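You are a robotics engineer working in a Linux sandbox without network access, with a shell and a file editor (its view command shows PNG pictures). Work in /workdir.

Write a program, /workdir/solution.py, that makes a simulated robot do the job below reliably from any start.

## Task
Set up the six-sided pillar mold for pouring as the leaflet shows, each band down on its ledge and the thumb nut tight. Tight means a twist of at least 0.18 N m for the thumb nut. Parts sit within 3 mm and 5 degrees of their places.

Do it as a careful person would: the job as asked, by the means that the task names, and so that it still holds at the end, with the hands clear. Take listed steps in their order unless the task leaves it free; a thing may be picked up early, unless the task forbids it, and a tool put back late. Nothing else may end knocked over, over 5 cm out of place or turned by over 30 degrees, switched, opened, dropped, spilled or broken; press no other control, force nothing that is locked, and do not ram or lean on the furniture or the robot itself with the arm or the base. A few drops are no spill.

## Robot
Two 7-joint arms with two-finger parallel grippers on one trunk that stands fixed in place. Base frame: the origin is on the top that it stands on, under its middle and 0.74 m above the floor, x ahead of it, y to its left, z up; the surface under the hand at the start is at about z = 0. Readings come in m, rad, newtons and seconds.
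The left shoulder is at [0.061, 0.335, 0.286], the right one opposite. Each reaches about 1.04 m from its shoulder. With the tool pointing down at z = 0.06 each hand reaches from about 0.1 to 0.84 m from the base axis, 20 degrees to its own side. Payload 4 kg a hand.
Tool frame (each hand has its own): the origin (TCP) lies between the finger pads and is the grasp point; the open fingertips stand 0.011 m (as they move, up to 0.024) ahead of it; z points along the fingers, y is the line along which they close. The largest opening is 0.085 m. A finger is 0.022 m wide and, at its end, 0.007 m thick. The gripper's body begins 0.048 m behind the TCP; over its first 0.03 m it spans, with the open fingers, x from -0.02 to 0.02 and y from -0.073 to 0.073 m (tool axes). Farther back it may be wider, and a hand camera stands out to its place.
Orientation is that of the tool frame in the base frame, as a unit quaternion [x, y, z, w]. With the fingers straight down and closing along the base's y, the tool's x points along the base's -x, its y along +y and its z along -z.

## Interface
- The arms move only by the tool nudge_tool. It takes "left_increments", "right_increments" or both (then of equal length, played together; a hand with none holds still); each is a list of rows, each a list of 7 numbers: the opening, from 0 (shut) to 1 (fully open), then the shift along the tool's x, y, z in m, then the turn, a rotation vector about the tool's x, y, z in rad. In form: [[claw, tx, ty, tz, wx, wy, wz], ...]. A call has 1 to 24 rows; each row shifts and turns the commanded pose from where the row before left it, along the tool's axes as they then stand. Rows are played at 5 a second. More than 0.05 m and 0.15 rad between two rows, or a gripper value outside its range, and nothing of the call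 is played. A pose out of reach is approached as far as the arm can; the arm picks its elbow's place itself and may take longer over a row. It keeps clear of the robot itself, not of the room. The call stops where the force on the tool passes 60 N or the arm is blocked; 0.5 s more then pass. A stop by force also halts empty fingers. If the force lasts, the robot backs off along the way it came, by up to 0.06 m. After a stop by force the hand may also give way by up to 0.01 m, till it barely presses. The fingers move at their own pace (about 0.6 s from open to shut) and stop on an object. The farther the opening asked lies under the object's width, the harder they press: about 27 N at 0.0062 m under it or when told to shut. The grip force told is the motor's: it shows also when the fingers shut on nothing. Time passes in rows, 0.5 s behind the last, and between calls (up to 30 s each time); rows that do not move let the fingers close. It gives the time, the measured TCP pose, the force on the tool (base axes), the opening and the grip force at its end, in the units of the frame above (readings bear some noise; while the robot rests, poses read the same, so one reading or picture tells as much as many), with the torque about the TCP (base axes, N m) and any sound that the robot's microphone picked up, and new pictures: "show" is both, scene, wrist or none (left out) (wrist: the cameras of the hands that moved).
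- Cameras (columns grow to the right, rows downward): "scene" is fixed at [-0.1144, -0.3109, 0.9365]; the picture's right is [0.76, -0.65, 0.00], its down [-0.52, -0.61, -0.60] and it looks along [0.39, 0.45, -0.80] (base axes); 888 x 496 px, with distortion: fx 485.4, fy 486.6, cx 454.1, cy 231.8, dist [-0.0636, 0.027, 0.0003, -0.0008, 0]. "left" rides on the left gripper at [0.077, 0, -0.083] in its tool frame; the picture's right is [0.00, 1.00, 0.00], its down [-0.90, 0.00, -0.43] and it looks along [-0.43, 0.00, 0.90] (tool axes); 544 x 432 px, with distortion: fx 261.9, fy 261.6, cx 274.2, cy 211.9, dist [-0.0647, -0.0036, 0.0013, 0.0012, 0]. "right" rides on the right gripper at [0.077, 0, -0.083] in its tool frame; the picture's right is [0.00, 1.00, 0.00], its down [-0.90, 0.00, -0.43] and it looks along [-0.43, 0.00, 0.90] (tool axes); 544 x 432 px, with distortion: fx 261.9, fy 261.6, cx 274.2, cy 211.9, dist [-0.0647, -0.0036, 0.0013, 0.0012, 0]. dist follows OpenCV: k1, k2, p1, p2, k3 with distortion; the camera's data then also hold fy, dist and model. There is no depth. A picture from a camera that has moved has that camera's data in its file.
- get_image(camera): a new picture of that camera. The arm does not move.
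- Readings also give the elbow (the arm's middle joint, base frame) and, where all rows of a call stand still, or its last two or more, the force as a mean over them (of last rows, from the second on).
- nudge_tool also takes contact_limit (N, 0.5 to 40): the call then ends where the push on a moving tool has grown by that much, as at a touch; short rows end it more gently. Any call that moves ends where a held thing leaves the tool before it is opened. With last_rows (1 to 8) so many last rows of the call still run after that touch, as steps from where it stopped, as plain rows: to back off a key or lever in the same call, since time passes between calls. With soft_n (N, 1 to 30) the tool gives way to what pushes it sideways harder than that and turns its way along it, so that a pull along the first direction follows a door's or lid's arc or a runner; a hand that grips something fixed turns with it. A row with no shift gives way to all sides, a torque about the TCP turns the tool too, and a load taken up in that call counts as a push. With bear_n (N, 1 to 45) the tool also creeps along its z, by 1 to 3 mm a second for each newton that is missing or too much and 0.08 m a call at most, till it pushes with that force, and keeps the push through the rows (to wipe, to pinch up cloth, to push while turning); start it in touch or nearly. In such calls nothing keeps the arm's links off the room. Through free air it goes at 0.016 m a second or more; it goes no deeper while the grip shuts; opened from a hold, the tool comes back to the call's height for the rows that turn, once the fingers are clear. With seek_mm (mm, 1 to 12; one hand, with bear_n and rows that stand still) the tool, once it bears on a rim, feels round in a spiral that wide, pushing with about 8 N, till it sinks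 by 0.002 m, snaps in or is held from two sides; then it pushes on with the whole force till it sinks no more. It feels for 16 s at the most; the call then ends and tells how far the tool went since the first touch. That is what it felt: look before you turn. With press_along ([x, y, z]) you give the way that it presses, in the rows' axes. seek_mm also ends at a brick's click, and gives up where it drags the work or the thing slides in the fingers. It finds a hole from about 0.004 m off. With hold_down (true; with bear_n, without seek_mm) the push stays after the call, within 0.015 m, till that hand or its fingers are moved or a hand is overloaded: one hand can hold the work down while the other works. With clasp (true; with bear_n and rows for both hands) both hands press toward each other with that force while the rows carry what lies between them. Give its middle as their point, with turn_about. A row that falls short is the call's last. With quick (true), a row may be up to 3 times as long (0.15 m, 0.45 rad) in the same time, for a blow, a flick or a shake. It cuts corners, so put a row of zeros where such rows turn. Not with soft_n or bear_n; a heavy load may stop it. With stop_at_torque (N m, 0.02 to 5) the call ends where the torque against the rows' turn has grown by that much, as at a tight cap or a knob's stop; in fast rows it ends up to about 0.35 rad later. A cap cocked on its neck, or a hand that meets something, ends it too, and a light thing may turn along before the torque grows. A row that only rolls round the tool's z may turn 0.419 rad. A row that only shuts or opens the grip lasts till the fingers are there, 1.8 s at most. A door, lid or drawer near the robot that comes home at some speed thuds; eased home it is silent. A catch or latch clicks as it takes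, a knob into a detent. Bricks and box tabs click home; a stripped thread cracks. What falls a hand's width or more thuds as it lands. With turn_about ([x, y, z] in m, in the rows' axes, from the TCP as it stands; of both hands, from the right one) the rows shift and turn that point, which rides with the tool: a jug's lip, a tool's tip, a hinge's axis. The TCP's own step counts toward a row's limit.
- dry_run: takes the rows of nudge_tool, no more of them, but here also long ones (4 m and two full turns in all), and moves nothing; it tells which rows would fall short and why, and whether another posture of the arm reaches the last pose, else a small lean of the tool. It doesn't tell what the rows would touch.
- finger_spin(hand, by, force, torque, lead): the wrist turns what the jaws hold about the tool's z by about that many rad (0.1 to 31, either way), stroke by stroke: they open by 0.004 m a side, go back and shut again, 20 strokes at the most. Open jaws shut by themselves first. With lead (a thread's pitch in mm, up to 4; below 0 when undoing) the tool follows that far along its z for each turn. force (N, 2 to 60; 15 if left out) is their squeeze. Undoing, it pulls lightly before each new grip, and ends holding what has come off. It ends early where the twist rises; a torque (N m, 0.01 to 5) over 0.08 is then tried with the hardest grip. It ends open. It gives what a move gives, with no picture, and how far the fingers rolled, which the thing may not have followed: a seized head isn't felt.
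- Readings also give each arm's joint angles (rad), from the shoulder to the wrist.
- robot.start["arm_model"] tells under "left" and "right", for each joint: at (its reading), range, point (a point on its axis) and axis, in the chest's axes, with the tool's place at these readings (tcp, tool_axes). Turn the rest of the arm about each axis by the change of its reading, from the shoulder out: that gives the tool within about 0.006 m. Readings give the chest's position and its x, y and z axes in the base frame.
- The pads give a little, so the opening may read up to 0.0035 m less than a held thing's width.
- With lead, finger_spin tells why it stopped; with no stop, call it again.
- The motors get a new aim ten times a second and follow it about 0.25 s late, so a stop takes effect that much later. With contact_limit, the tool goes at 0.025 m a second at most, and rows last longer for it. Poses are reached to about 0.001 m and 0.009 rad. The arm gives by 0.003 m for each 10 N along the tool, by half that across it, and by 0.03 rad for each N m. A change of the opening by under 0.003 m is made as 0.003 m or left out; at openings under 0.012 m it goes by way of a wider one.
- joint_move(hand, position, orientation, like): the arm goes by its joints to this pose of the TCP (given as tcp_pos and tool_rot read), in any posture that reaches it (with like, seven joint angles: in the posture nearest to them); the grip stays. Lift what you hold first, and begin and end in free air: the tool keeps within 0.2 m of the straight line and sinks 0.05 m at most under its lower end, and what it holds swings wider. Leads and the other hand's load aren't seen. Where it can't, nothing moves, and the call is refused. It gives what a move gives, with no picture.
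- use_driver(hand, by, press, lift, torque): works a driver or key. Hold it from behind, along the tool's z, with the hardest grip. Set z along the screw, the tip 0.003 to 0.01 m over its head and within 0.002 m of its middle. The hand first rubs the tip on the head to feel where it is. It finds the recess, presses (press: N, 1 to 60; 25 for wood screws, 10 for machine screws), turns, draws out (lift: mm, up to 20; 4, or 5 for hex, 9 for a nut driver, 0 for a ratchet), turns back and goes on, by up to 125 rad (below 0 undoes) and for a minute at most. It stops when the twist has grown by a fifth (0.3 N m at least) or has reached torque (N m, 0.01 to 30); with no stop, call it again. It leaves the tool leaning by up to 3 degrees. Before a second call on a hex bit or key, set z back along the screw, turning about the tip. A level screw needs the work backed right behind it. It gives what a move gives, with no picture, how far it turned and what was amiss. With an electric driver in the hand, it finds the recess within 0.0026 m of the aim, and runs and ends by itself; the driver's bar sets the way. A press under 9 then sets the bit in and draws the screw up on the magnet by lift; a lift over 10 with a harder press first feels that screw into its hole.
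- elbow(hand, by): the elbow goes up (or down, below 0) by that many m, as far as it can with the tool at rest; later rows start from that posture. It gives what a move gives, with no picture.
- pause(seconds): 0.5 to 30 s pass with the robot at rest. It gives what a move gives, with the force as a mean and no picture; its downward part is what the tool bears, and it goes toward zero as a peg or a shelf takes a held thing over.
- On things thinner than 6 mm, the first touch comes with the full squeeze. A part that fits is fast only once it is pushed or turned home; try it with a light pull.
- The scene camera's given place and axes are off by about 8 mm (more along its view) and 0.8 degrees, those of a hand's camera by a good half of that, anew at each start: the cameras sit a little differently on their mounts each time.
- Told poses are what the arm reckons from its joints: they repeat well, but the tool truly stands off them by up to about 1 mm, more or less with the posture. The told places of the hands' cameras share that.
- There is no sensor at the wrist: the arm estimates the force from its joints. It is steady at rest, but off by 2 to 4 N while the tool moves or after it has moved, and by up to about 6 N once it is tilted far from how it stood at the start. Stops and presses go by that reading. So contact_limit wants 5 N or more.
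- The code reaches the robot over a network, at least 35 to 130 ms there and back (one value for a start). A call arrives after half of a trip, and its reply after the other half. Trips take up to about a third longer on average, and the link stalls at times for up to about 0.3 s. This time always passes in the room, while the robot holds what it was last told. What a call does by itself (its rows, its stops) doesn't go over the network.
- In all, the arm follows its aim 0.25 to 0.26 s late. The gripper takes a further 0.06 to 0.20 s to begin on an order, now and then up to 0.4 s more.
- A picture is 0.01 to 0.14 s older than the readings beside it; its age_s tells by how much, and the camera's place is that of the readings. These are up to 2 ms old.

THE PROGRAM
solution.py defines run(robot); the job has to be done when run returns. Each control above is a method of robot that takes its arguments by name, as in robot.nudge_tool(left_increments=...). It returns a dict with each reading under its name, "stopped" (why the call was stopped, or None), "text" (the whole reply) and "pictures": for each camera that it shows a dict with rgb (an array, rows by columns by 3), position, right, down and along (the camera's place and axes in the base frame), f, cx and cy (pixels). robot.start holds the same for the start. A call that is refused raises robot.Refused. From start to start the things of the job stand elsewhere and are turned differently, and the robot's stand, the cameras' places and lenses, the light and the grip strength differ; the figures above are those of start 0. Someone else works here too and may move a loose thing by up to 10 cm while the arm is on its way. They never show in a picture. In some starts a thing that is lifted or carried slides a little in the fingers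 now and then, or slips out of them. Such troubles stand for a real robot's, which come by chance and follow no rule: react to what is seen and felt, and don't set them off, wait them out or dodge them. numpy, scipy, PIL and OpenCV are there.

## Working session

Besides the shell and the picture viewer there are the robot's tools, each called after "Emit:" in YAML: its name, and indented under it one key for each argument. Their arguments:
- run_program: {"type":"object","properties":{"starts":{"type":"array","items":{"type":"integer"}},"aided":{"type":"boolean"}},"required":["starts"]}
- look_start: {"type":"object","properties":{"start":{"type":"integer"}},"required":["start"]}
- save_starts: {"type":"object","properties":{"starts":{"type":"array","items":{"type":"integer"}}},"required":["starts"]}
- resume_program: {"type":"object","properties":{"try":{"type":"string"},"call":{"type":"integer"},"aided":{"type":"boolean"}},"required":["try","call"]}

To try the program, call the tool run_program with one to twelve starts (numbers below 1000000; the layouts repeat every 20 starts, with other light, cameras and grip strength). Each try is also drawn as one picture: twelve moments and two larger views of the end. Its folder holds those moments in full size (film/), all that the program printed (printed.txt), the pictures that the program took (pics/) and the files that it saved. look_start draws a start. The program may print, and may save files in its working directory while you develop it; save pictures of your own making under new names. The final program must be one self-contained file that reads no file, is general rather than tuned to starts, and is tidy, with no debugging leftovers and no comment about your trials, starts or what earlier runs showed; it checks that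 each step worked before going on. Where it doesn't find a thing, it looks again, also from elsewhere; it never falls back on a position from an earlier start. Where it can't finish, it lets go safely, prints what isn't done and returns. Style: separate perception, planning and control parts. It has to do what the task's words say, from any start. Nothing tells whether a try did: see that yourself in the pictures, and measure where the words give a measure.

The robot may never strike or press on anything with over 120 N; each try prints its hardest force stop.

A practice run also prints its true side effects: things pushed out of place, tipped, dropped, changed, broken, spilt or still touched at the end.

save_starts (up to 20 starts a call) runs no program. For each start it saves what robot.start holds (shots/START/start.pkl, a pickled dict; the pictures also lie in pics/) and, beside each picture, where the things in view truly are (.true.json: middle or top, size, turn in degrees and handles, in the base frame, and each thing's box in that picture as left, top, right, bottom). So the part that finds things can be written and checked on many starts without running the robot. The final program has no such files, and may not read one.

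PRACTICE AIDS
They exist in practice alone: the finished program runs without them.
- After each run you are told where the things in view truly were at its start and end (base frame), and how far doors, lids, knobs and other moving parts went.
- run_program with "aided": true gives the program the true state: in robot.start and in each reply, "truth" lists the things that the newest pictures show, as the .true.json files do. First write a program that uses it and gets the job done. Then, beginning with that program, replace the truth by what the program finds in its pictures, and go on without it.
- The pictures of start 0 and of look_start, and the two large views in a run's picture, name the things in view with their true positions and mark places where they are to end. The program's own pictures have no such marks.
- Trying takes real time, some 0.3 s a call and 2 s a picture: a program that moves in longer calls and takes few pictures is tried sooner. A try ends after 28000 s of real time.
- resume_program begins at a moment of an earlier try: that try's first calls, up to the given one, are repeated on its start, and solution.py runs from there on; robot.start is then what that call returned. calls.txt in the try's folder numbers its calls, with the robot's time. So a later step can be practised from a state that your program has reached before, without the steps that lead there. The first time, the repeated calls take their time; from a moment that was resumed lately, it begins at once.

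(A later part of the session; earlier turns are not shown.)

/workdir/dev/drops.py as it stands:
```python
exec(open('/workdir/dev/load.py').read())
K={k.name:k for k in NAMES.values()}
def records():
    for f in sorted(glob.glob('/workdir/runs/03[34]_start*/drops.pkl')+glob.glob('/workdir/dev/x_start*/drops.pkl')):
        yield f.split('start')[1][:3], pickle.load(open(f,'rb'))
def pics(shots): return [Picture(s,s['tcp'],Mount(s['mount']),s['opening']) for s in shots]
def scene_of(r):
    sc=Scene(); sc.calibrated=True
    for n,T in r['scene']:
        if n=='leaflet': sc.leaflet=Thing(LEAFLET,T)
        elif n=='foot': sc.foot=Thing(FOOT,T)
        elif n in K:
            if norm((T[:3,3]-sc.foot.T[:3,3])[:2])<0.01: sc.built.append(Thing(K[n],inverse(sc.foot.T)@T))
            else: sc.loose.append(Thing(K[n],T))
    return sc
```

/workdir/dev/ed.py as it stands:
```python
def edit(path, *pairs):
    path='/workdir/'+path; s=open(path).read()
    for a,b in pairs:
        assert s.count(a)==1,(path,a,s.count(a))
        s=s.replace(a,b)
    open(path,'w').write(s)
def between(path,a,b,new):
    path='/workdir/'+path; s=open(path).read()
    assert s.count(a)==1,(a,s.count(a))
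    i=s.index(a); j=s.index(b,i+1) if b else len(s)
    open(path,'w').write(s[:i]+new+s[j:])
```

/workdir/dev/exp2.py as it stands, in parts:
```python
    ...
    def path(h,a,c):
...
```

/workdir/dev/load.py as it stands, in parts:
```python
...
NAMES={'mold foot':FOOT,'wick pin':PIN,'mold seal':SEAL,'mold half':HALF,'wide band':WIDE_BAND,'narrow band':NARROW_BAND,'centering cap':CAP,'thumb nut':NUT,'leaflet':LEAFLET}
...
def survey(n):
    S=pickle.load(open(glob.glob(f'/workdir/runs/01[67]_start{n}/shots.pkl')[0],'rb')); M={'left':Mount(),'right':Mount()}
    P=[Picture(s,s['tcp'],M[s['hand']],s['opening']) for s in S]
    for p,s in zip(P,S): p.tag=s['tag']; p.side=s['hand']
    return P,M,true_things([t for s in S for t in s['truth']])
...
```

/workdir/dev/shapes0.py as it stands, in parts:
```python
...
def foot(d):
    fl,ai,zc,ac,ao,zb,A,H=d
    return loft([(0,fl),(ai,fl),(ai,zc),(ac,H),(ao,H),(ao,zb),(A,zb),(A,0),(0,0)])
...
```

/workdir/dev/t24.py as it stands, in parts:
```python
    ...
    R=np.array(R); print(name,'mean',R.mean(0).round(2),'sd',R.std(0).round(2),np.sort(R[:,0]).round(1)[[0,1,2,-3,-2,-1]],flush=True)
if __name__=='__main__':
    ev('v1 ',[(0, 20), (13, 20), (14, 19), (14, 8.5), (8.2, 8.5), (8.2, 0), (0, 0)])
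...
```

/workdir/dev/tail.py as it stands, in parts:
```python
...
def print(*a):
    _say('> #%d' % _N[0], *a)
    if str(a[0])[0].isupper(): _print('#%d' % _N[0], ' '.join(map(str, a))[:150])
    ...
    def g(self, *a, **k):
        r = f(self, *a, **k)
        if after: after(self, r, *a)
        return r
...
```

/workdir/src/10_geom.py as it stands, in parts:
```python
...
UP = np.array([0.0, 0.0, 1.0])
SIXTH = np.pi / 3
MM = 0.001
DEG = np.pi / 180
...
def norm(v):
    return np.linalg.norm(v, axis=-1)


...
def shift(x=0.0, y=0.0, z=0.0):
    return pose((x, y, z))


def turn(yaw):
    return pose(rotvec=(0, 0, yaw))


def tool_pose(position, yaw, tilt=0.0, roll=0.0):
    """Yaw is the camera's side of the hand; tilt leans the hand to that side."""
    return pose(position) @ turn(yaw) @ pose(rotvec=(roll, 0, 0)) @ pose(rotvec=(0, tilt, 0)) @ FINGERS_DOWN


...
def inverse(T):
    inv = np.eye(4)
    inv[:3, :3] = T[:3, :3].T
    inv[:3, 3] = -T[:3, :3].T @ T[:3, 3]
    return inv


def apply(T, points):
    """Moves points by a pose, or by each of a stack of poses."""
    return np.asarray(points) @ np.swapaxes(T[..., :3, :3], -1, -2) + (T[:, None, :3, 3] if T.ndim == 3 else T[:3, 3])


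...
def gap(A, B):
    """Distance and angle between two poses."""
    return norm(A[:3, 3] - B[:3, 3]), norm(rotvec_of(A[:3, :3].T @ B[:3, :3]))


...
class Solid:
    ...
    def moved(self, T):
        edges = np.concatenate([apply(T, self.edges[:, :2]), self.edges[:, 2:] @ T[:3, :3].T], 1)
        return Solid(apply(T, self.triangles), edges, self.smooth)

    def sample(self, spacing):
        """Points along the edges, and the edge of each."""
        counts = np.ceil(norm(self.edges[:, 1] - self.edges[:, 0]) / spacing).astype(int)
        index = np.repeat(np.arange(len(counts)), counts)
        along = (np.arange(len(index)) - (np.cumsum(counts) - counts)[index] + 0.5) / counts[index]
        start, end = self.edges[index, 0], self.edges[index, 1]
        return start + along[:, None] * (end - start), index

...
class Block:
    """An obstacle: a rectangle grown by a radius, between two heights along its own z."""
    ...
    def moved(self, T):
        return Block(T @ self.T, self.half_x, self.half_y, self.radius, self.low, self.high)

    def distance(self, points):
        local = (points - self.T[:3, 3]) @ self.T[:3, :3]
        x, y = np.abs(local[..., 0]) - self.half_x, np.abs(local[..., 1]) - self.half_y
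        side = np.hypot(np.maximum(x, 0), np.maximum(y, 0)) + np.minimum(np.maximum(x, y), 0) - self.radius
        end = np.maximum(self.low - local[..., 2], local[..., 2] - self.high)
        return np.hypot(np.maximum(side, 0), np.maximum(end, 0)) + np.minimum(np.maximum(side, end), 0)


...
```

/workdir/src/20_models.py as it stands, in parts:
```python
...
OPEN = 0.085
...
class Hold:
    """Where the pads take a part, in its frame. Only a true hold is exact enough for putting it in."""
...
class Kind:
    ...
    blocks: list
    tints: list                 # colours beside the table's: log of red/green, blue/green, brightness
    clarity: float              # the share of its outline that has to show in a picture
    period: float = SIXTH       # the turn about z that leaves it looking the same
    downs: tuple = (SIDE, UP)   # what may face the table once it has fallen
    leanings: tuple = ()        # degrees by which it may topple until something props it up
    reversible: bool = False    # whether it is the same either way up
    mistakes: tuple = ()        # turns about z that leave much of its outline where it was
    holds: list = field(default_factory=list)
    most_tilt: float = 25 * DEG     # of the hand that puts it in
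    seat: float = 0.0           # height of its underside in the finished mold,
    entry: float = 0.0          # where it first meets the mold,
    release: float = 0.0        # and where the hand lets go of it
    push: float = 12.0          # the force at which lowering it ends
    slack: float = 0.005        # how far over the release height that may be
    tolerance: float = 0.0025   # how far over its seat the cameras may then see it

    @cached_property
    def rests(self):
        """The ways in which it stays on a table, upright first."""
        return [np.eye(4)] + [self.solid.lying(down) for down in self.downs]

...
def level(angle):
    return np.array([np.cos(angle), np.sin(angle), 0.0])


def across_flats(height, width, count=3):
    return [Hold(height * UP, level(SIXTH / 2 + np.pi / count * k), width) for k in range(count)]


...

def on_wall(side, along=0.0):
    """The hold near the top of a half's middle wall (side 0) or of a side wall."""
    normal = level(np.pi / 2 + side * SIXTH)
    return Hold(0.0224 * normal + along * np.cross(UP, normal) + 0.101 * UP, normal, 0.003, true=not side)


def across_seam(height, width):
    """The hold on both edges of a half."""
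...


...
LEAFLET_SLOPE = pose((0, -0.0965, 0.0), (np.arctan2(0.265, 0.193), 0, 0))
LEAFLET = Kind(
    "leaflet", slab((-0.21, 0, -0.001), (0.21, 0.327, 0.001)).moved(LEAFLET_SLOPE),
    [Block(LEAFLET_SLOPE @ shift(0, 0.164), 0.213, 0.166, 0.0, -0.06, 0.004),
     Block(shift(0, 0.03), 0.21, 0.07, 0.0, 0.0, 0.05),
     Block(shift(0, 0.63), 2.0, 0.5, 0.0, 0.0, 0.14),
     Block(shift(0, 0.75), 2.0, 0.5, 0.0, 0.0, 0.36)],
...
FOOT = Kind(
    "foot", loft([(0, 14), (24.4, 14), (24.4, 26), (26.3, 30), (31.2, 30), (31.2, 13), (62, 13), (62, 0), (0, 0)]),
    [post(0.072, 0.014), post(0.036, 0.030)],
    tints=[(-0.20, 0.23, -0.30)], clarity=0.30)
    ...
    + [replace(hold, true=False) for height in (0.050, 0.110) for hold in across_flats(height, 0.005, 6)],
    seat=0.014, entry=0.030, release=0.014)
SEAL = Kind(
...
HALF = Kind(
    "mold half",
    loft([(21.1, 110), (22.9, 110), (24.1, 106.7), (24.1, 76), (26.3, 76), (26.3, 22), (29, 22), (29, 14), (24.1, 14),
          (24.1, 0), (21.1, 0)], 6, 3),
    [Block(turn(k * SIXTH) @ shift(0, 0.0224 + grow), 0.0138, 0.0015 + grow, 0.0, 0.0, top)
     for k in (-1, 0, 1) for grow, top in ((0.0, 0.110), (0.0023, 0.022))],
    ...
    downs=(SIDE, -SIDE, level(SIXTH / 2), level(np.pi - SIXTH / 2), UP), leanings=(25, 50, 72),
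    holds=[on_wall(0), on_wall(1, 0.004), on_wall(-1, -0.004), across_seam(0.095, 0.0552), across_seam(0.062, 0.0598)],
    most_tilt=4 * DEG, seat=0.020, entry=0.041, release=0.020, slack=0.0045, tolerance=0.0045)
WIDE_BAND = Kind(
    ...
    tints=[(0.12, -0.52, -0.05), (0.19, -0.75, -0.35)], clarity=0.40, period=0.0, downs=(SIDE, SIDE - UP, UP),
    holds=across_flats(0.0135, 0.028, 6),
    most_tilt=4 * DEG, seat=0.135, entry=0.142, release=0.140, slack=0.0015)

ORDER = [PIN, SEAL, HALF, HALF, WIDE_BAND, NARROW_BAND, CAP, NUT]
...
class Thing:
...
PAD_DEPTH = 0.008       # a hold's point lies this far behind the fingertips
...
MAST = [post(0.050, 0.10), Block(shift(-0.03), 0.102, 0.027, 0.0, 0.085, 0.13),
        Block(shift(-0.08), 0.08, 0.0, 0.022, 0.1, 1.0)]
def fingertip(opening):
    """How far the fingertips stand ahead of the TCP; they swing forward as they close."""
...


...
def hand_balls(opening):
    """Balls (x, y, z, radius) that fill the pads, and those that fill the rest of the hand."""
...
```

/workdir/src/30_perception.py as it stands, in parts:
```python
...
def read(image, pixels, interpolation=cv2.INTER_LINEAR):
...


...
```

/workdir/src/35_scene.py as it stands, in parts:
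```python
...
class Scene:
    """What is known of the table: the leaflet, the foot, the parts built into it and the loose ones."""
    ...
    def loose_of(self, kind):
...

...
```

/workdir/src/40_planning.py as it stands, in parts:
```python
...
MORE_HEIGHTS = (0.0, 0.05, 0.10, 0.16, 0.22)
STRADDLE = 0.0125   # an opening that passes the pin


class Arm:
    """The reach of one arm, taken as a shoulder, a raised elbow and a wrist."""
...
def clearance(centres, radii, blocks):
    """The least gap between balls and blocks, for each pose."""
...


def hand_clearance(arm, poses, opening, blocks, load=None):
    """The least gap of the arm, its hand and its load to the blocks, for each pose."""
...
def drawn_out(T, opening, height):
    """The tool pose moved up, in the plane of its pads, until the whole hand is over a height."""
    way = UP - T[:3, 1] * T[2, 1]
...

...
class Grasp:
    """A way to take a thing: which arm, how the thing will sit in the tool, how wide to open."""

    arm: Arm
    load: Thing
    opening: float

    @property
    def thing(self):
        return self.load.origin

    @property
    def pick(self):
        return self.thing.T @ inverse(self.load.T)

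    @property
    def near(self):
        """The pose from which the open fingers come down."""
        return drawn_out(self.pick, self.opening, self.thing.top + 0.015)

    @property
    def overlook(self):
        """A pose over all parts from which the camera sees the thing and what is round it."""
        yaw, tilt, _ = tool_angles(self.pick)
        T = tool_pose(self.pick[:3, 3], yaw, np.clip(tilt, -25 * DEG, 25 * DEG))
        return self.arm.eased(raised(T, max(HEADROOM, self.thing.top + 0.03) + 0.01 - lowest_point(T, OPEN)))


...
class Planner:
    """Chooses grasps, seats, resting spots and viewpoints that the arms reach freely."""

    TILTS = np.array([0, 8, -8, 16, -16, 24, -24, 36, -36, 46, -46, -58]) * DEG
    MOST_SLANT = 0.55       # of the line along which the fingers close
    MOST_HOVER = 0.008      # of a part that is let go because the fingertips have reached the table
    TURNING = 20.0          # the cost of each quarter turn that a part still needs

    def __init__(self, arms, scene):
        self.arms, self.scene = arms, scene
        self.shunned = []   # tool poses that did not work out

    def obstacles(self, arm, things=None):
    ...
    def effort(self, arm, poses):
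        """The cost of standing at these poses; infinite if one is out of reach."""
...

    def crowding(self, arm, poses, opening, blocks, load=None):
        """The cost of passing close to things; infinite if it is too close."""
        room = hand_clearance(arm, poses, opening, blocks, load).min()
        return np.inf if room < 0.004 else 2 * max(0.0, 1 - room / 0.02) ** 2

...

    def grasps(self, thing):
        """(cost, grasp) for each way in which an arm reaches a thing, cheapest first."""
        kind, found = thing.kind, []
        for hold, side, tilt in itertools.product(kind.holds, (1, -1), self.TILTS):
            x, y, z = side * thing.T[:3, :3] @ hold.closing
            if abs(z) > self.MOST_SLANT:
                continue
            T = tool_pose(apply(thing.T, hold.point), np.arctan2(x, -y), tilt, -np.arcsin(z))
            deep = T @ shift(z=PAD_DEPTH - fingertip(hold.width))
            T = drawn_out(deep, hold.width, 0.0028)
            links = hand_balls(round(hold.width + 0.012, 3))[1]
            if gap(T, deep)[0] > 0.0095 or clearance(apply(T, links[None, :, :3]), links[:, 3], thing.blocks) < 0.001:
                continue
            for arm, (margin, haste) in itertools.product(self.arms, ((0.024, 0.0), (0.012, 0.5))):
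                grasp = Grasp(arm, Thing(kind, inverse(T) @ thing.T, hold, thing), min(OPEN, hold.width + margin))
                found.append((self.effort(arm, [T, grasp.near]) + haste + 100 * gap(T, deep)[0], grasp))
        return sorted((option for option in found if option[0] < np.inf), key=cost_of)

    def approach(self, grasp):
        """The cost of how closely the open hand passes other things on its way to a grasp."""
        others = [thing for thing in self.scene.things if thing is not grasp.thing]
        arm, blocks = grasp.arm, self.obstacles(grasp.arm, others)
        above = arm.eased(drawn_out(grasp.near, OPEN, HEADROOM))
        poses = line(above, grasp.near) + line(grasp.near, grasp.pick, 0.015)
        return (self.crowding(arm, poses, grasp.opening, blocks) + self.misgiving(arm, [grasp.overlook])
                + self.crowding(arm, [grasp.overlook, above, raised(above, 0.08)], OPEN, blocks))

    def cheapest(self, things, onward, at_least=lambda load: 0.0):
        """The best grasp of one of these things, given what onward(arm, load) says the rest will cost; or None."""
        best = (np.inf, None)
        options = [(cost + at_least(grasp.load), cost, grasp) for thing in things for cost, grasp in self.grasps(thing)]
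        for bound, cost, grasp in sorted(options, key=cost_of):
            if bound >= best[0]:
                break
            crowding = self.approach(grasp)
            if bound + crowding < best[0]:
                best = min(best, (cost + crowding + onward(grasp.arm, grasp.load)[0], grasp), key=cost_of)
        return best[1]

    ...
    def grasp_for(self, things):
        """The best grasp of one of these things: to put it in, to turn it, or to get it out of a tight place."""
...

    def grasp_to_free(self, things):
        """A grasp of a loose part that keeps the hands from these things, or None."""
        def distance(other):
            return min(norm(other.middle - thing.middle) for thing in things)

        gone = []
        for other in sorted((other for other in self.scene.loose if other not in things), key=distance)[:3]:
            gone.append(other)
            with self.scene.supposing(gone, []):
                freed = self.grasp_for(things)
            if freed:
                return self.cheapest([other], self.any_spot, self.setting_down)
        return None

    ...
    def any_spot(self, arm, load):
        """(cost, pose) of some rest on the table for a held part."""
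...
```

View /workdir/dev/o.png

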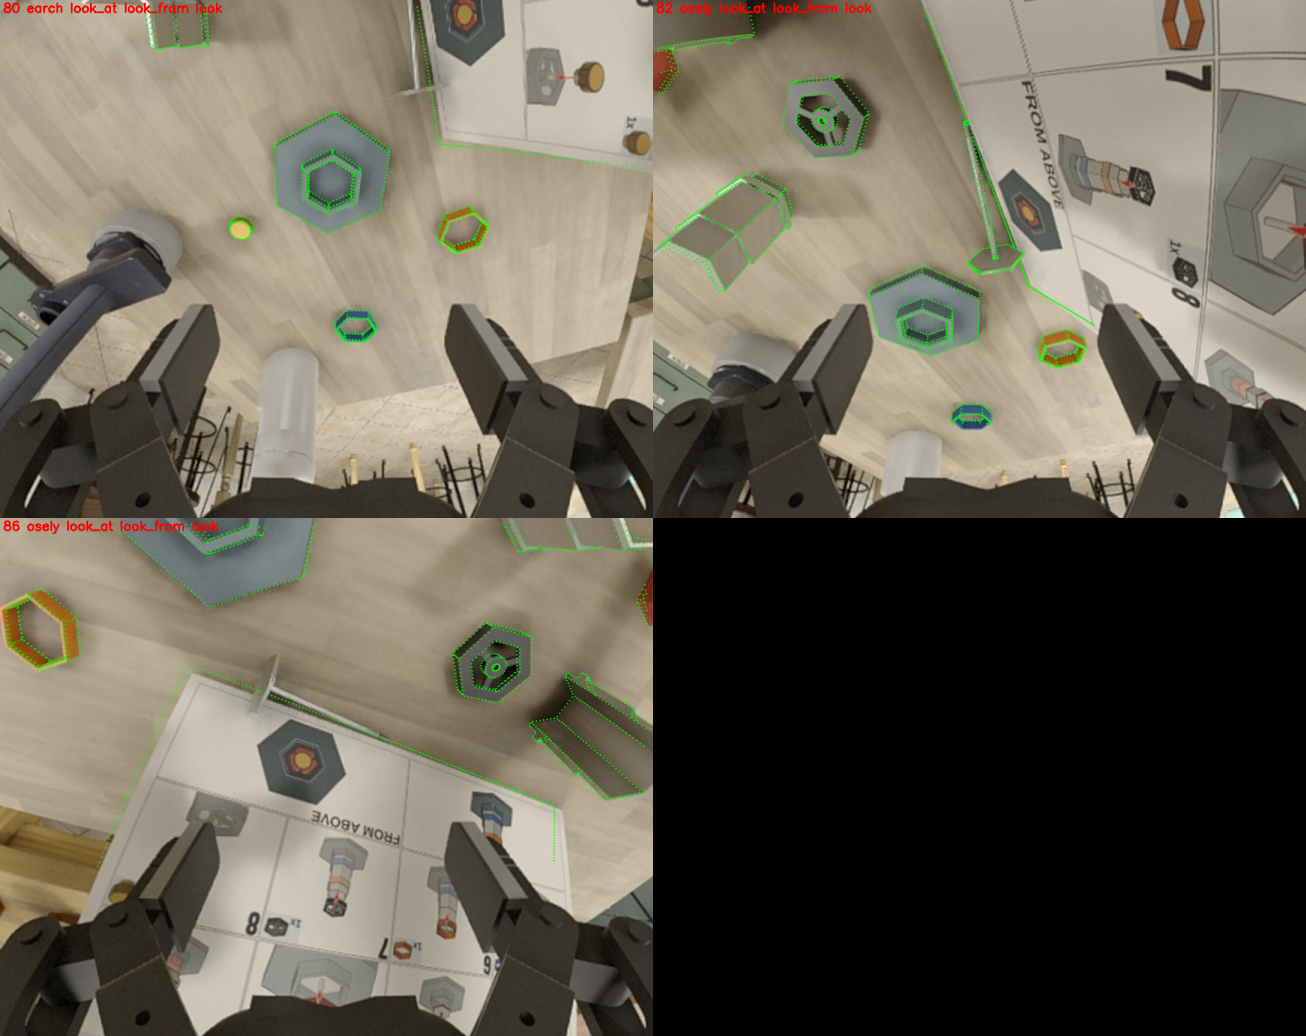

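```bash
cd /workdir; cat dev/load.py; head -40 dev/t19.py; echo ------; head -40 dev/t20.py; grep -l "grasp_for" dev/*.py
```

```text
import glob,pickle,sys,time
for _f in sorted(glob.glob('/workdir/src/*.py')): exec(compile(open(_f).read(),_f,'exec'))
np.set_printoptions(precision=3,suppress=True,linewidth=200)
def sheet(ims,n,path):
    ims=list(ims)
    while len(ims)%n: ims.append(ims[0]*0)
    cv2.imwrite(path,np.vstack([np.hstack(ims[i:i+n]) for i in range(0,len(ims),n)]))
NAMES={'mold foot':FOOT,'wick pin':PIN,'mold seal':SEAL,'mold half':HALF,'wide band':WIDE_BAND,'narrow band':NARROW_BAND,'centering cap':CAP,'thumb nut':NUT,'leaflet':LEAFLET}
def true_things(truths):
    out={}
    for t in truths:
        if t['name'] in NAMES:
            k=NAMES[t['name']]; T=shift(*t['centre'][:2])@turn(t['yaw']*DEG)
            if k is HALF: T=T@shift(0,-0.0142)
            out[(t['name'],round(t['centre'][0],2),round(t['centre'][1],2))]=Thing(k,T)
    return list(out.values())
def survey(n):
    S=pickle.load(open(glob.glob(f'/workdir/runs/01[67]_start{n}/shots.pkl')[0],'rb')); M={'left':Mount(),'right':Mount()}
    P=[Picture(s,s['tcp'],M[s['hand']],s['opening']) for s in S]
    for p,s in zip(P,S): p.tag=s['tag']; p.side=s['hand']
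    return P,M,true_things([t for s in S for t in s['truth']])
def draw(p,things,scale=2,gam=0.7,others=()):
    im=cv2.resize((255*(p.rgb[:,:,::-1]/255.)**gam).astype(np.uint8),None,fx=scale,fy=scale,interpolation=cv2.INTER_CUBIC); U=[]
    for t in things:
        s=Sighting(p,t,list(things)+list(others))
        if len(s.points)==0: continue
        u=s.pixels(s.frame())[0]; U.append(u)
        for q in u: cv2.circle(im,tuple(int(v) for v in ((q+0.5)*scale-0.5)*16),10,(0,255,0) if not t.held else (255,0,255),-1,cv2.LINE_AA,4)
    return im,(np.concatenate(U)*scale if U else None)
def crop(im,u,size=400):
    c=(u.min(0)+u.max(0))/2; h=max(int((u.max(0)-u.min(0)).max()/2+20),60)
    o=cv2.getRectSubPix(im,(2*h,2*h),(float(c[0]),float(c[1]))); return cv2.resize(o,(size,size),interpolation=cv2.INTER_AREA if 2*h>size else cv2.INTER_CUBIC)
def err(a,b):
    return (a.T[:2,3]-b.T[:2,3])/MM, wrap(yaw_of(a.T)-yaw_of(b.T),a.kind.period or 1e-9)/DEG
exec(open('/workdir/dev/drops.py').read())
import multiprocessing as mp
OLD=pickle.load(open('/workdir/dev/est.pkl','rb'))
def job(a):
    n,R=a; est=[]
    for i,r in enumerate(R):
        if (n,i) not in OLD or not r['close']: continue
        k=K[r['kind']]; c=np.array(r['truth']['centre']); sc=scene_of(r); t=Thing(k,OLD[n,i]); sc.loose+=est; est.append(t)
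        if norm(t.middle-c)>0.005 or 'band' in k.name: continue
        ps=pics(r['close']); tn=np.median([x for x in (p.tint(t,sc.others(t)) for p in ps) if x is not None],0); lk=sc.likeness(ps,t)
        sc.loose.append(t); fp=[]
        if k in (PIN,HALF) or i%3==0:
            for kk in (PIN,HALF):
                sc.find_fallen(ps,kk,nearby(c,0.09),0); fp.append(float(sc.dbg[0][1]))
        print(k.name,n,i,r['truth']['tilt'],tn,round(lk,2),fp,flush=True)
cv2.setNumThreads(1)
with mp.get_context('fork').Pool(2) as P: P.map(job,list(records()),1)
------
exec(open('/workdir/dev/load.py').read())
K={k.name:k for k in NAMES.values()}
from collections import defaultdict
R=defaultdict(list)
for f in sorted(glob.glob('/workdir/runs/021*/shots.pkl')+glob.glob('/workdir/runs/035*/shots.pkl')):
    S=pickle.load(open(f,'rb'))
    for a,b in zip(S,S[1:]):
        if 'look_at_mold' in a['tag'] and 'look_at_mold' in b['tag'] and b['call']-a['call']<6:
            th=[Thing(K[n],T) for n,T,h in b['scene'] if not h]
            foot=[t for t in th if t.kind is FOOT][0]
            on=[t for t in th if norm((t.T[:3,3]-foot.T[:3,3])[:2])<0.01]
            P=[Picture(s,s['tcp'],Mount(s['mount']),s['opening']) for s in (a,b)]
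            R[on[-1].kind.name].append(round(agreement(sight(P,on[-1],th)),2))
for k,v in R.items(): print(k,sorted(map(float,v)))
dev/t21.py
dev/t6.py
dev/t7.py
dev/tail.py
```

```bash
cd /workdir; for s in 317 324; do grep -B14 -A16 "does not show between" runs/048_start$s/log.txt | cut -c1-170; echo; done; grep -E "Leav" -B2 -A2 runs/048_start323/log.txt | cut -c1-150
```

```text
   #204 track foot True [361.4  12.1] -21.5 agr 0.56
   #209 feel left [0.2 0.6 0. ] F [-0.1  1.2  2. ]
   #210 load mold half True agr 0.49 open 0.0029 drift [ 0.3  0.1 -1.6] [ 0.  -0.4 -0. ]
   #210 track foot True [361.2  12.6] -21.4 agr 0.54
   #215 feel left [-0.7  0.6 -0.7] F [0.  1.2 0.2]
   #216 feel left [ 0.7 -0.   0.2] F [ 1.3 -0.3 -0.9]
   #217 feel left [ 0.3 -0.2  3.6] F [-2.   3.3  8.4]
   #218 grip 0.0136 -> 0.0139 F 0.1
   #223 track foot True [361.8  12.9] -21.5 agr 0.48
> #223 mold half: [0.4 0.3 0.8] mm [ 0.1 -0.1 -0.2]
   #223 grasp ('right', 'wide band', 1, array([38.,  0., -0.]), array([0.182, 0.032, 0.023]))
   #228 track wide band True [183.7  31.9] 38.4 agr 0.83
   #228 track centering cap False [306.1 186.4] 57.3 agr 0.00
   #230 track wide band False [183.7  31.9] 38.4 agr 0.01
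> #230 Setback: the wide band does not show between the fingers.
   #231 grasp ('right', 'wide band', 1, array([38.,  0., -0.]), array([0.184, 0.032, 0.023]))
   #233 track centering cap False [306.1 186.4] 57.3 agr 0.00
   #233 grasp ('right', 'wide band', 1, array([86., -0., -0.]), array([0.183, 0.106, 0.023]))
   #235 track wide band True [182.6 105.7] 85.7 agr 0.81
   #237 track wide band True [183.5 105.1] 86.1 agr 0.82
   #237 track wide band True [183.4 105.2] 86.2 agr 0.83
   #239 feel left [-0.3 -0.8  0.2] F [ 0.9 -1.3  1. ]
   #244 grip 0.0000 -> 0.0593 F 25.1
   #246 load wide band True agr 0.76 open 0.0593 drift [0. 0. 0.] [0. 0. 0.]
   #248 load wide band True agr 0.75 open 0.0593 drift [ 0.2  0.  -0.3] [ 0.1  0.3 -0.1]
   #248 track foot True [361.9  13.2] -21.6 agr 0.65
   #253 feel left [-0.4 -0.7 -0.1] F [ 0.5  1.2 -0.2]
   #254 load wide band True agr 0.76 open 0.0593 drift [ 0.1  0.1 -0.3] [ 0.   0.3 -0. ]
   #254 track foot True [362.1  13.4] -21.6 agr 0.65
   #259 feel left [ 0.8 -0.8 -0.1] F [-0.2  0.4 -0.8]
   #260 grip 0.0808 -> 0.0811 F 0.0

   #216 track foot True [373.4  19.7] 23.4 agr 0.60
   #219 feel left [-0.8 -0.5 -0.5] F [-0.8  0.5 -0.3]
   #220 load mold half True agr 0.57 open 0.0029 drift [-0.   0.1 -0.3] [ 0.  -0.1  0. ]
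   #220 track foot True [372.5  19.7] 23.5 agr 0.58
   #225 feel left [-0.   0.8 -0.2] F [ 1.2  0.  -1.3]
   #226 feel left [ 0.1 -0.8  0.1] F [-0.6  0.  -0.6]
   #227 feel left [ 0.5 -0.3  4.6] F [-2.   0.3  8.8]
   #228 grip 0.0136 -> 0.0139 F 0.0
   #233 track foot True [373.6  19.7] 23.6 agr 0.50
> #233 mold half: [-0.  -0.   1.4] mm [ 0.1  0.1 -0.3]
   #233 grasp ('right', 'wide band', 2, array([-65.,   0.,  -0.]), array([ 0.639, -0.082,  0.023]))
   #236 track wide band True [636.6 -80.6] 55.4 agr 0.83
   #236 track thumb nut False [725.1  78.9] 0.7 agr 0.34
   #238 track wide band False [636.6 -80.6] 55.4 agr -0.02
> #238 Setback: the wide band does not show between the fingers.
   #239 grasp ('right', 'wide band', 2, array([-65.,   0.,  -0.]), array([ 0.637, -0.081,  0.023]))
   #241 track thumb nut False [725.1  78.9] 0.7 agr 0.31
   #241 grasp ('right', 'wide band', 0, array([-1., -0.,  0.]), array([ 0.655, -0.032,  0.023]))
   #243 track wide band True [655.  -32.4] 59.0 agr 0.84
   #245 track wide band True [654.1 -32.5] 58.8 agr 0.86
   #245 track wide band True [654.2 -32.6] 58.7 agr 0.87
   #250 feel left [-0.2 -0.1  0.5] F [0.5 0.9 0.8]
   #253 grip 0.0000 -> 0.0593 F 40.0
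   #255 load wide band True agr 0.84 open 0.0593 drift [0. 0. 0.] [0. 0. 0.]
   #257 load wide band True agr 0.80 open 0.0593 drift [ 0.1  0.  -0.1] [-0.1  0.2  0. ]
   #257 track foot True [373.5  19.4] 23.3 agr 0.70
   #259 feel left [-0.6 -0.5 -0.5] F [0.8 1.7 1.6]
   #260 load wide band True agr 0.81 open 0.0593 drift [ 0.1  0.  -0.2] [-0.   0.3  0. ]
   #260 track foot True [373.5  19.5] 23.6 agr 0.69
   #265 feel left [-0.3 -0.4  0.6] F [-0.1  1.2  0.3]
   #266 grip 0.0808 -> 0.0809 F 0.0

> #43 Leaving out a view: the right hand did not get to its place.
> #52 Leaving out a view: the right hand did not get to its place.
   #64 grasp ('right', 'wick pin', 2, array([44.,  0.,  0.]), array([ 0.184, -0.012,  0.107]))
   #68 track wick pin True [185.  -12.8] 44.1 agr 0.61
```

```bash
cd /workdir; cat > dev/t34.py <<'E'
# planner coverage for fallen parts that touch an obstacle: target kinds count
exec(open('/workdir/dev/load.py').read())
import json, multiprocessing as mp
from collections import defaultdict
K={k.name:k for k in NAMES.values()}
def layout(n):
    return survey(100+n)[2], pickle.load(open(f'/workdir/shots/{n}/start.pkl','rb'))
try: L=pickle.load(open('/workdir/dev/layouts.pkl','rb'))
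except Exception:
    L=[]
    for n in range(20):
        th,st=layout(n); st={k:v for k,v in st.items() if k!='pictures'}
        L.append(([(t.kind.name,t.T) for t in th],st))
    pickle.dump(L,open('/workdir/dev/layouts.pkl','wb'))
def make(seed,kind,target):
    rng=np.random.default_rng(seed); th,st=L[seed%20]; sc=Scene(); sc.calibrated=True
    for n,T in th:
        if n=='leaflet': sc.leaflet=Thing(LEAFLET,T)
        elif n=='foot': sc.foot=Thing(FOOT,T)
        else: sc.loose.append(Thing(K[n],T))
    step=ORDER.index(kind)+(kind is HALF and int(rng.integers(2)))
    for i,k in enumerate(ORDER[:step+1]):
        sc.loose.remove(sc.loose_of(k)[0])
        if i<step: sc.built.append(Thing(k,shift(z=k.seat)@turn(np.pi*(i==3))))
    pl=Planner([Arm(st,x) for x in('left','right')],sc)
    blocks=MAST+[a.pedestal for a in pl.arms]+[b for t in sc.things for b in t.blocks if t is not sc.leaflet]
    blocks+=[Block(LEAFLET_SLOPE@shift(0,0.164),0.21,0.164,0.0,-0.06,0.001).moved(sc.leaflet.T)]
    pts=kind.solid.sample(0.004)[0]
    for _ in range(200):
        ri=int(rng.integers(len(kind.rests))); R=turn(rng.uniform(0,6.28))@kind.rests[ri]
        if target=='leaflet':
            goal=apply(sc.leaflet.T,(rng.uniform(-0.19,0.19),-0.0965,0)); d=-sc.leaflet.T[:3,1]
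        elif target=='foot': goal=sc.foot.T[:3,3]; d=level(rng.uniform(0,6.28))
        elif target=='robot':
            goal=[np.zeros(3),pl.arms[0].shoulder*(1,1,0),pl.arms[1].shoulder*(1,1,0)][rng.integers(3)]; d=level(rng.uniform(-1.3,1.3))
        elif target=='part':
            if not sc.loose: return None
            goal=sc.loose[rng.integers(len(sc.loose))].middle*(1,1,0); d=level(rng.uniform(0,6.28))
        else: goal=np.array([rng.uniform(0.05,0.7),rng.uniform(-.45,.45),0]); d=level(rng.uniform(0,6.28))
        for s in np.arange(0,0.16,0.001):
            T=shift(*(goal+s*d))@R
            if min(b.distance(apply(T,pts)).min() for b in blocks)>0.0003: break
        else: continue
        if apply(inverse(sc.leaflet.T),T[:3,3])[1]>0.1: continue
        t=Thing(kind,T); sc.loose.append(t); return sc,pl,t,ri
def job(a):
    seed,kn,target=a; m=make(seed,K[kn],target)
    if not m: return a,None
    sc,pl,t,ri=m; t0=time.time(); g=pl.grasp_for([t]); how='ok'
    if not g: g=pl.grasp_to_free([t]); how='free' if g else 'NONE'
    return a,(how,ri,time.time()-t0,g and g.thing.kind.holds.index(g.load.hold))
if __name__=='__main__' and len(sys.argv)>3:
    kinds=[k for k in K if K[k] in ORDER] if sys.argv[2]=='all' else sys.argv[2].split(',')
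    with mp.get_context('fork').Pool(2) as P:
        for target in sys.argv[1].split(','):
            for kn in kinds:
                R=[(a,r) for a,r in P.map(job,[(s,kn,target) for s in range(int(sys.argv[3]))],1) if r]
                if R: print(target,kn,dict(Counter(r[0] for a,r in R)),'t max %.1f'%max(r[2] for a,r in R),'fails (seed,rest)',[(a[0],r[1]) for a,r in R if r[0]=='NONE'],flush=True)
E
export OMP_NUM_THREADS=1; timeout 560 python dev/t34.py leaflet all 30
```

```text
leaflet wick pin {'ok': 25, 'NONE': 4, 'free': 1} t max 21.3 fails (seed,rest) [(8, 1), (17, 1), (26, 1), (29, 1)]
leaflet seal {'ok': 26, 'free': 4} t max 10.0 fails (seed,rest) []
leaflet mold half {'ok': 25, 'free': 2, 'NONE': 3} t max 3.6 fails (seed,rest) [(14, 4), (26, 2), (27, 4)]
leaflet wide band {'ok': 30} t max 1.9 fails (seed,rest) []
leaflet narrow band {'ok': 30} t max 2.5 fails (seed,rest) []
leaflet centering cap {'ok': 30} t max 3.9 fails (seed,rest) []
leaflet thumb nut {'ok': 16, 'NONE': 14} t max 9.4 fails (seed,rest) [(1, 1), (2, 3), (3, 3), (6, 1), (8, 2), (11, 0), (12, 2), (14, 0), (16, 2), (17, 2), (19, 2), (21, 1), (23, 0), (24, 1)]
```

```bash
cd /workdir; export OMP_NUM_THREADS=1; timeout 570 python dev/t34.py foot,robot,part,free all 20
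```

```text
foot wick pin {'ok': 16, 'NONE': 4} t max 22.9 fails (seed,rest) [(2, 1), (3, 1), (15, 1), (18, 1)]
foot seal {'ok': 19, 'free': 1} t max 6.2 fails (seed,rest) []
foot mold half {'ok': 18, 'NONE': 2} t max 3.9 fails (seed,rest) [(5, 4), (16, 3)]
foot wide band {'ok': 20} t max 1.8 fails (seed,rest) []
foot narrow band {'ok': 20} t max 1.7 fails (seed,rest) []
foot centering cap {'ok': 20} t max 3.9 fails (seed,rest) []
foot thumb nut {'ok': 18, 'NONE': 2} t max 8.4 fails (seed,rest) [(10, 3), (13, 3)]
robot wick pin {'NONE': 6, 'ok': 13, 'free': 1} t max 50.8 fails (seed,rest) [(0, 1), (8, 1), (10, 1), (11, 0), (12, 1), (19, 1)]
robot seal {'free': 2, 'NONE': 6, 'ok': 12} t max 13.7 fails (seed,rest) [(1, 1), (2, 2), (6, 1), (12, 1), (16, 1), (19, 1)]
robot mold half {'NONE': 13, 'ok': 7} t max 6.1 fails (seed,rest) [(0, 3), (5, 4), (6, 3), (7, 4), (9, 5), (10, 5), (11, 0), (14, 4), (15, 4), (16, 3), (17, 5), (18, 2), (19, 2)]
robot wide band {'NONE': 11, 'ok': 9} t max 13.6 fails (seed,rest) [(0, 1), (2, 1), (3, 1), (4, 1), (10, 1), (12, 1), (15, 1), (16, 1), (17, 1), (18, 1), (19, 1)]
robot narrow band {'NONE': 11, 'ok': 9} t max 10.4 fails (seed,rest) [(0, 1), (2, 1), (3, 1), (4, 1), (6, 0), (10, 1), (12, 1), (15, 1), (16, 1), (17, 1), (19, 1)]
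robot centering cap {'ok': 15, 'NONE': 5} t max 4.4 fails (seed,rest) [(1, 1), (6, 1), (12, 1), (16, 1), (19, 1)]
robot thumb nut {'NONE': 13, 'ok': 7} t max 8.1 fails (seed,rest) [(0, 3), (1, 1), (2, 3), (3, 3), (6, 1), (8, 2), (9, 1), (11, 0), (12, 2), (15, 3), (16, 2), (17, 2), (19, 2)]
part wick pin {'ok': 18, 'free': 2} t max 8.3 fails (seed,rest) []
part seal {'ok': 20} t max 3.7 fails (seed,rest) []
part mold half {'ok': 18, 'free': 1, 'NONE': 1} t max 2.0 fails (seed,rest) [(15, 4)]
part wide band {'ok': 20} t max 2.6 fails (seed,rest) []
part narrow band {'ok': 19, 'free': 1} t max 3.0 fails (seed,rest) []
part centering cap {'ok': 19, 'NONE': 1} t max 10.3 fails (seed,rest) [(8, 2)]
```

```bash
cd /workdir; cat dev/drops.py; cat > dev/t35.py <<'E'
exec(open('/workdir/dev/drops.py').read())
import multiprocessing as mp
OLD=pickle.load(open('/workdir/dev/est.pkl','rb')); L=pickle.load(open('/workdir/dev/layouts.pkl','rb'))
def job(a):
    n,R=a; out=[]
    for i,r in enumerate(R):
        c=np.array(r['truth']['centre']); k=K[r['kind']]
        if (n,i) not in OLD: print(n,i,k.name,'no est',c); continue
        sc=scene_of(r); t=Thing(k,OLD[n,i])
        pl=Planner([Arm(L[n%20][1],x) for x in('left','right')],sc); pts=apply(t.T,k.solid.sample(0.004)[0])
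        d=[min(b.distance(pts).min() for b in bs) for bs in (sc.leaflet.blocks[:1],sc.foot.blocks,MAST+[a.pedestal for a in pl.arms])]
        sc.loose.append(t); g=pl.grasp_for([t]); how='ok' if g else 'free' if pl.grasp_to_free([t]) else 'NONE'
        if how!='ok' or min(d)<0.015: print(n,i,k.name,how,c,r['truth']['tilt'],np.round(np.array(d)/MM),'err %.0f'%(norm(t.middle-c)/MM),flush=True)
    return len(R)
with mp.get_context('fork').Pool(2) as P: print(sum(P.map(job,list(records()),1)))
E
export OMP_NUM_THREADS=1; timeout 570 python dev/t35.py
```

```text
exec(open('/workdir/dev/load.py').read())
K={k.name:k for k in NAMES.values()}
def records():
    for f in sorted(glob.glob('/workdir/runs/03[34]_start*/drops.pkl')+glob.glob('/workdir/dev/x_start*/drops.pkl')):
        yield f.split('start')[1][:3], pickle.load(open(f,'rb'))
def pics(shots): return [Picture(s,s['tcp'],Mount(s['mount']),s['opening']) for s in shots]
def scene_of(r):
    sc=Scene(); sc.calibrated=True
    for n,T in r['scene']:
        if n=='leaflet': sc.leaflet=Thing(LEAFLET,T)
        elif n=='foot': sc.foot=Thing(FOOT,T)
        elif n in K:
            if norm((T[:3,3]-sc.foot.T[:3,3])[:2])<0.01: sc.built.append(Thing(K[n],inverse(sc.foot.T)@T))
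            else: sc.loose.append(Thing(K[n],T))
    return sc
202 0 mold half no est [0.362 0.014 0.075]multiprocessing.pool.RemoteTraceback: 
"""
Traceback (most recent call last):
  File "/workdir/dev/t35.py", line 10, in job
    pl=Planner([Arm(L[n%20][1],x) for x in('left','right')],sc); pts=apply(t.T,k.solid.sample(0.004)[0])
                      ~^~~
TypeError: not all arguments converted during string formatting
"""

The above exception was the direct cause of the following exception:

Traceback (most recent call last):
  File "/workdir/dev/t35.py", line 15, in <module>
    with mp.get_context('fork').Pool(2) as P: print(sum(P.map(job,list(records()),1)))
                                                        ~~~~~^^^^^^^^^^^^^^^^^^^^^^^
TypeError: not all arguments converted during string formatting
```

```bash
cd /workdir; sed -i 's/L\[n%20\]/L[int(n)%20]/' dev/t35.py; export OMP_NUM_THREADS=1; timeout 570 python dev/t35.py
```

```text
201 0 wick pin ok [0.178 0.007 0.02 ] 106 [233.  -9.  67.] err 13
202 0 mold half no est [0.362 0.014 0.075]
205 0 mold half ok [0.291 0.14  0.013] 93 [ -5. 190. 195.] err 1
207 1 mold half NONE [0.397 0.187 0.022] 90 [ 30.  80. 255.] err 1
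212 1 mold half ok [0.288 0.18  0.013] 93 [171.  -2. 147.] err 2
210 0 centering cap NONE [ 0.191 -0.077  0.043] 0 [261. -14. 138.] err 41
210 4 thumb nut ok [ 0.27  -0.025  0.01 ] 180 [222.  10. 198.] err 1
213 1 thumb nut NONE [ 0.389 -0.088  0.014] 90 [ 88.  -5. 318.] err 5
213 3 wick pin ok [ 0.35  -0.011  0.094] 0 [117.  -2. 259.] err 2multiprocessing.pool.RemoteTraceback: 
"""
Traceback (most recent call last):
  File "/workdir/dev/t35.py", line 7, in job
    c=np.array(r['truth']['centre']); k=K[r['kind']]
               ~~~~~~~~~~^^^^^^^^^^
TypeError: 'NoneType' object is not subscriptable
"""

The above exception was the direct cause of the following exception:

Traceback (most recent call last):
  File "/workdir/dev/t35.py", line 15, in <module>
    with mp.get_context('fork').Pool(2) as P: print(sum(P.map(job,list(records()),1)))
                                                        ~~~~~^^^^^^^^^^^^^^^^^^^^^^^
TypeError: 'NoneType' object is not subscriptable
```

```bash
cd /workdir; cp -r src dev/old/src_048; python - <<'E'
import sys,re; sys.path.insert(0,'dev')
from ed import *
edit('src/20_models.py',
('''    holds: list = field(default_factory=list)
''','''    holds: list = field(default_factory=list)
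    makeshifts: list = field(default_factory=list)  # further holds, to get it out of a tight place
'''),
('''def on_wall(side, along=0.0):
    """The hold near the top of a half's middle wall (side 0) or of a side wall."""
    normal = level(np.pi / 2 + side * SIXTH)
    return Hold(0.0224 * normal + along * np.cross(UP, normal) + 0.101 * UP, normal, 0.003, true=not side)
''','''def on_wall(side, height=0.101, width=0.003):
    """The hold on a half's middle wall (side 0) or near the free edge of a side wall."""
    normal = level(np.pi / 2 + side * SIXTH)
    point = (0.0209 + width / 2) * normal + 0.004 * side * np.cross(UP, normal) + height * UP
    return Hold(point, normal, width, true=not side)
'''),
('''    holds=[on_wall(0), on_wall(1, 0.004), on_wall(-1, -0.004), across_seam(0.095, 0.0552), across_seam(0.062, 0.0598)],
''','''    holds=[on_wall(0), on_wall(1), on_wall(-1), across_seam(0.095, 0.0552), across_seam(0.062, 0.0598)],
    makeshifts=[on_wall(side, *at) for side in (0, 1, -1) for at in ((0.006, 0.003), (0.036, 0.0052), (0.062, 0.0052))],
'''),
('''    seat=0.014, entry=0.030, release=0.014)''','''    makeshifts=across_flats(0.025, 0.005, 6)
    + [Hold(0.0165 * level(angle) + 0.0015 * UP, UP, 0.003) for angle in np.arange(12) * SIXTH / 2],
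    seat=0.014, entry=0.030, release=0.014)'''),
('''    holds=across_flats(0.0135, 0.028, 6),
''','''    holds=across_flats(0.0135, 0.028, 6), makeshifts=[Hold(0.010 * UP, UP, 0.020)],
'''))
between('src/40_planning.py','    def grasps(self, thing):','    def approach(self, grasp):','''    def grips(self, thing, rough):
        """(cost, hold, tool pose) for each way to lay the pads on a thing; if rough, also off-centre or less deep."""
        kind, tilts, offsets = thing.kind, self.TILTS, [(0.0, PAD_DEPTH)]
        holds = [replace(hold, true=False) for hold in kind.holds + kind.makeshifts] if rough else kind.holds
        if rough:
            tilts, offsets = self.ROUGH_TILTS, list(itertools.product((0.0, 0.007, -0.007), (PAD_DEPTH, 0.004)))
        for hold, side, tilt, (aside, depth) in itertools.product(holds, (1, -1), tilts, offsets):
            x, y, z = side * thing.T[:3, :3] @ hold.closing
            if abs(z) > self.MOST_SLANT:
                continue
            T = tool_pose(apply(thing.T, hold.point), np.arctan2(x, -y), tilt, -np.arcsin(z))
            deep = T @ shift(aside, 0, depth - fingertip(hold.width))
            T = drawn_out(deep, hold.width, 0.0028)
            short = gap(T, deep)[0] + PAD_DEPTH - depth
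            pads, links = hand_balls(round(hold.width + 0.012, 3))
            balls = np.concatenate([pads, links]) if rough else links
            if short < 0.0095 and clearance(apply(T, balls[None, :, :3]), balls[:, 3], thing.blocks) > 0.001:
                yield 100 * (short + abs(aside)), hold, T

    def grasps(self, thing, rough=False):
        """(cost, grasp) for each way in which an arm reaches a thing, cheapest first."""
        found, margins = [], ((0.008, 0.0),) if rough else ((0.024, 0.0), (0.012, 0.5))
        for (cost, hold, T), arm, (margin, haste) in itertools.product(self.grips(thing, rough), self.arms, margins):
            load = Thing(thing.kind, inverse(T) @ thing.T, hold, thing)
            grasp = Grasp(arm, load, min(OPEN, hold.width + margin), 0.0 if rough else ROOM)
            found.append((cost + haste + self.effort(arm, [T, grasp.near]), grasp))
        return sorted((option for option in found if option[0] < np.inf), key=cost_of)

''')
edit('src/40_planning.py',
('''STRADDLE = 0.0125   # an opening that passes the pin
''','''STRADDLE = 0.0125   # an opening that passes the pin
ROOM = 0.004        # the least gap to keep from things
'''),
('''    """A way to take a thing: which arm, how the thing will sit in the tool, how wide to open."""
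''','''    """A way to take a thing: which arm, how the thing will sit in the tool, how wide to open, what gap to keep."""
'''),
('''    opening: float

''','''    opening: float
    room: float

'''),
('''    MOST_SLANT = 0.55 ''','''    ROUGH_TILTS = np.arange(-72, 73, 12) * DEG
    MOST_SLANT = 0.55 '''),
('''    def crowding(self, arm, poses, opening, blocks, load=None):
        """The cost of passing close to things; infinite if it is too close."""
        room = hand_clearance(arm, poses, opening, blocks, load).min()
        return np.inf if room < 0.004 else''','''    def crowding(self, arm, poses, opening, blocks, least=ROOM):
        """The cost of passing close to things; infinite if it is too close."""
        room = hand_clearance(arm, poses, opening, blocks).min()
        return np.inf if room < least else'''),
('''        return (self.crowding(arm, poses, grasp.opening, blocks) + self''','''        return (self.crowding(arm, poses, grasp.opening, blocks, grasp.room) + self'''),
('''    def cheapest(self, things, onward, at_least=lambda load: 0.0):''','''    def cheapest(self, things, onward, at_least=lambda load: 0.0, rough=False):'''),
('''        options = [(cost + at_least(grasp.load), cost, grasp) for thing in things for cost, grasp in self.grasps(thing)]
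''','''        options = [(cost + at_least(grasp.load), cost, grasp)
                   for thing in things for cost, grasp in self.grasps(thing, rough)]
'''),
('''    def grasp_to_free(self, things):''','''    def rough_grasp_for(self, things):
        """A grasp that just gets one of these things out from against something, or None."""
        return self.cheapest(things, lambda arm, load: (self.any_spot(arm, load)[0] // np.inf, None), rough=True)

    def grasp_to_free(self, things):'''))
edit('src/40_planning.py',('''(self.any_spot(arm, load)[0] // np.inf, None)''','''(np.inf if self.any_spot(arm, load)[1] is None else 0.0, None)'''))
edit('dev/t34.py',("""    if not g: g=pl.grasp_to_free([t]); how='free' if g else 'NONE'
    return a,(how,ri,time.time()-t0,g and g.thing.kind.holds.index(g.load.hold))""","""    if not g: t0=time.time(); g=pl.rough_grasp_for([t]); how='rough'
    t1=time.time()
    if not g: g=pl.grasp_to_free([t]); how='free' if g else 'NONE'
    return a,(how,ri,t1-t0)"""))
E
grep -n "crowding(" src/*.py | cut -c1-170; export OMP_NUM_THREADS=1; timeout 570 python dev/t34.py leaflet,foot "wick pin,mold half,thumb nut" 30
```

```text
src/40_planning.py:245:    def crowding(self, arm, poses, opening, blocks, least=ROOM):
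src/40_planning.py:276:                cost += self.crowding(arm, poses, load.hold.let_go_opening, self.obstacles(arm, others))
src/40_planning.py:314:        return (self.crowding(arm, poses, grasp.opening, blocks, grasp.room) + self.misgiving(arm, [grasp.overlook])
src/40_planning.py:315:                + self.crowding(arm, [grasp.overlook, above, raised(above, 0.08)], OPEN, blocks))
src/40_planning.py:367:                     if self.crowding(grasp.arm, [grasp.pick], OPEN, self.obstacles(grasp.arm, others)) < np.inf), None)
src/40_planning.py:415:                    cost += self.crowding(arm, poses, load.hold.let_go_opening, blocks)
src/40_planning.py:463:                cost += self.crowding(arm, poses, STRADDLE, self.obstacles(arm, others))
leaflet wick pin {'ok': 25, 'rough': 5} t max 3.0 fails (seed,rest) []
leaflet mold half {'ok': 25, 'rough': 4, 'NONE': 1} t max 3.3 fails (seed,rest) [(27, 4)]
leaflet thumb nut {'ok': 16, 'rough': 13, 'NONE': 1} t max 6.0 fails (seed,rest) [(6, 1)]
foot wick pin {'ok': 24, 'rough': 6} t max 3.4 fails (seed,rest) []
foot mold half {'ok': 27, 'rough': 3} t max 1.4 fails (seed,rest) []
foot thumb nut {'ok': 27, 'rough': 3} t max 4.8 fails (seed,rest) []
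```

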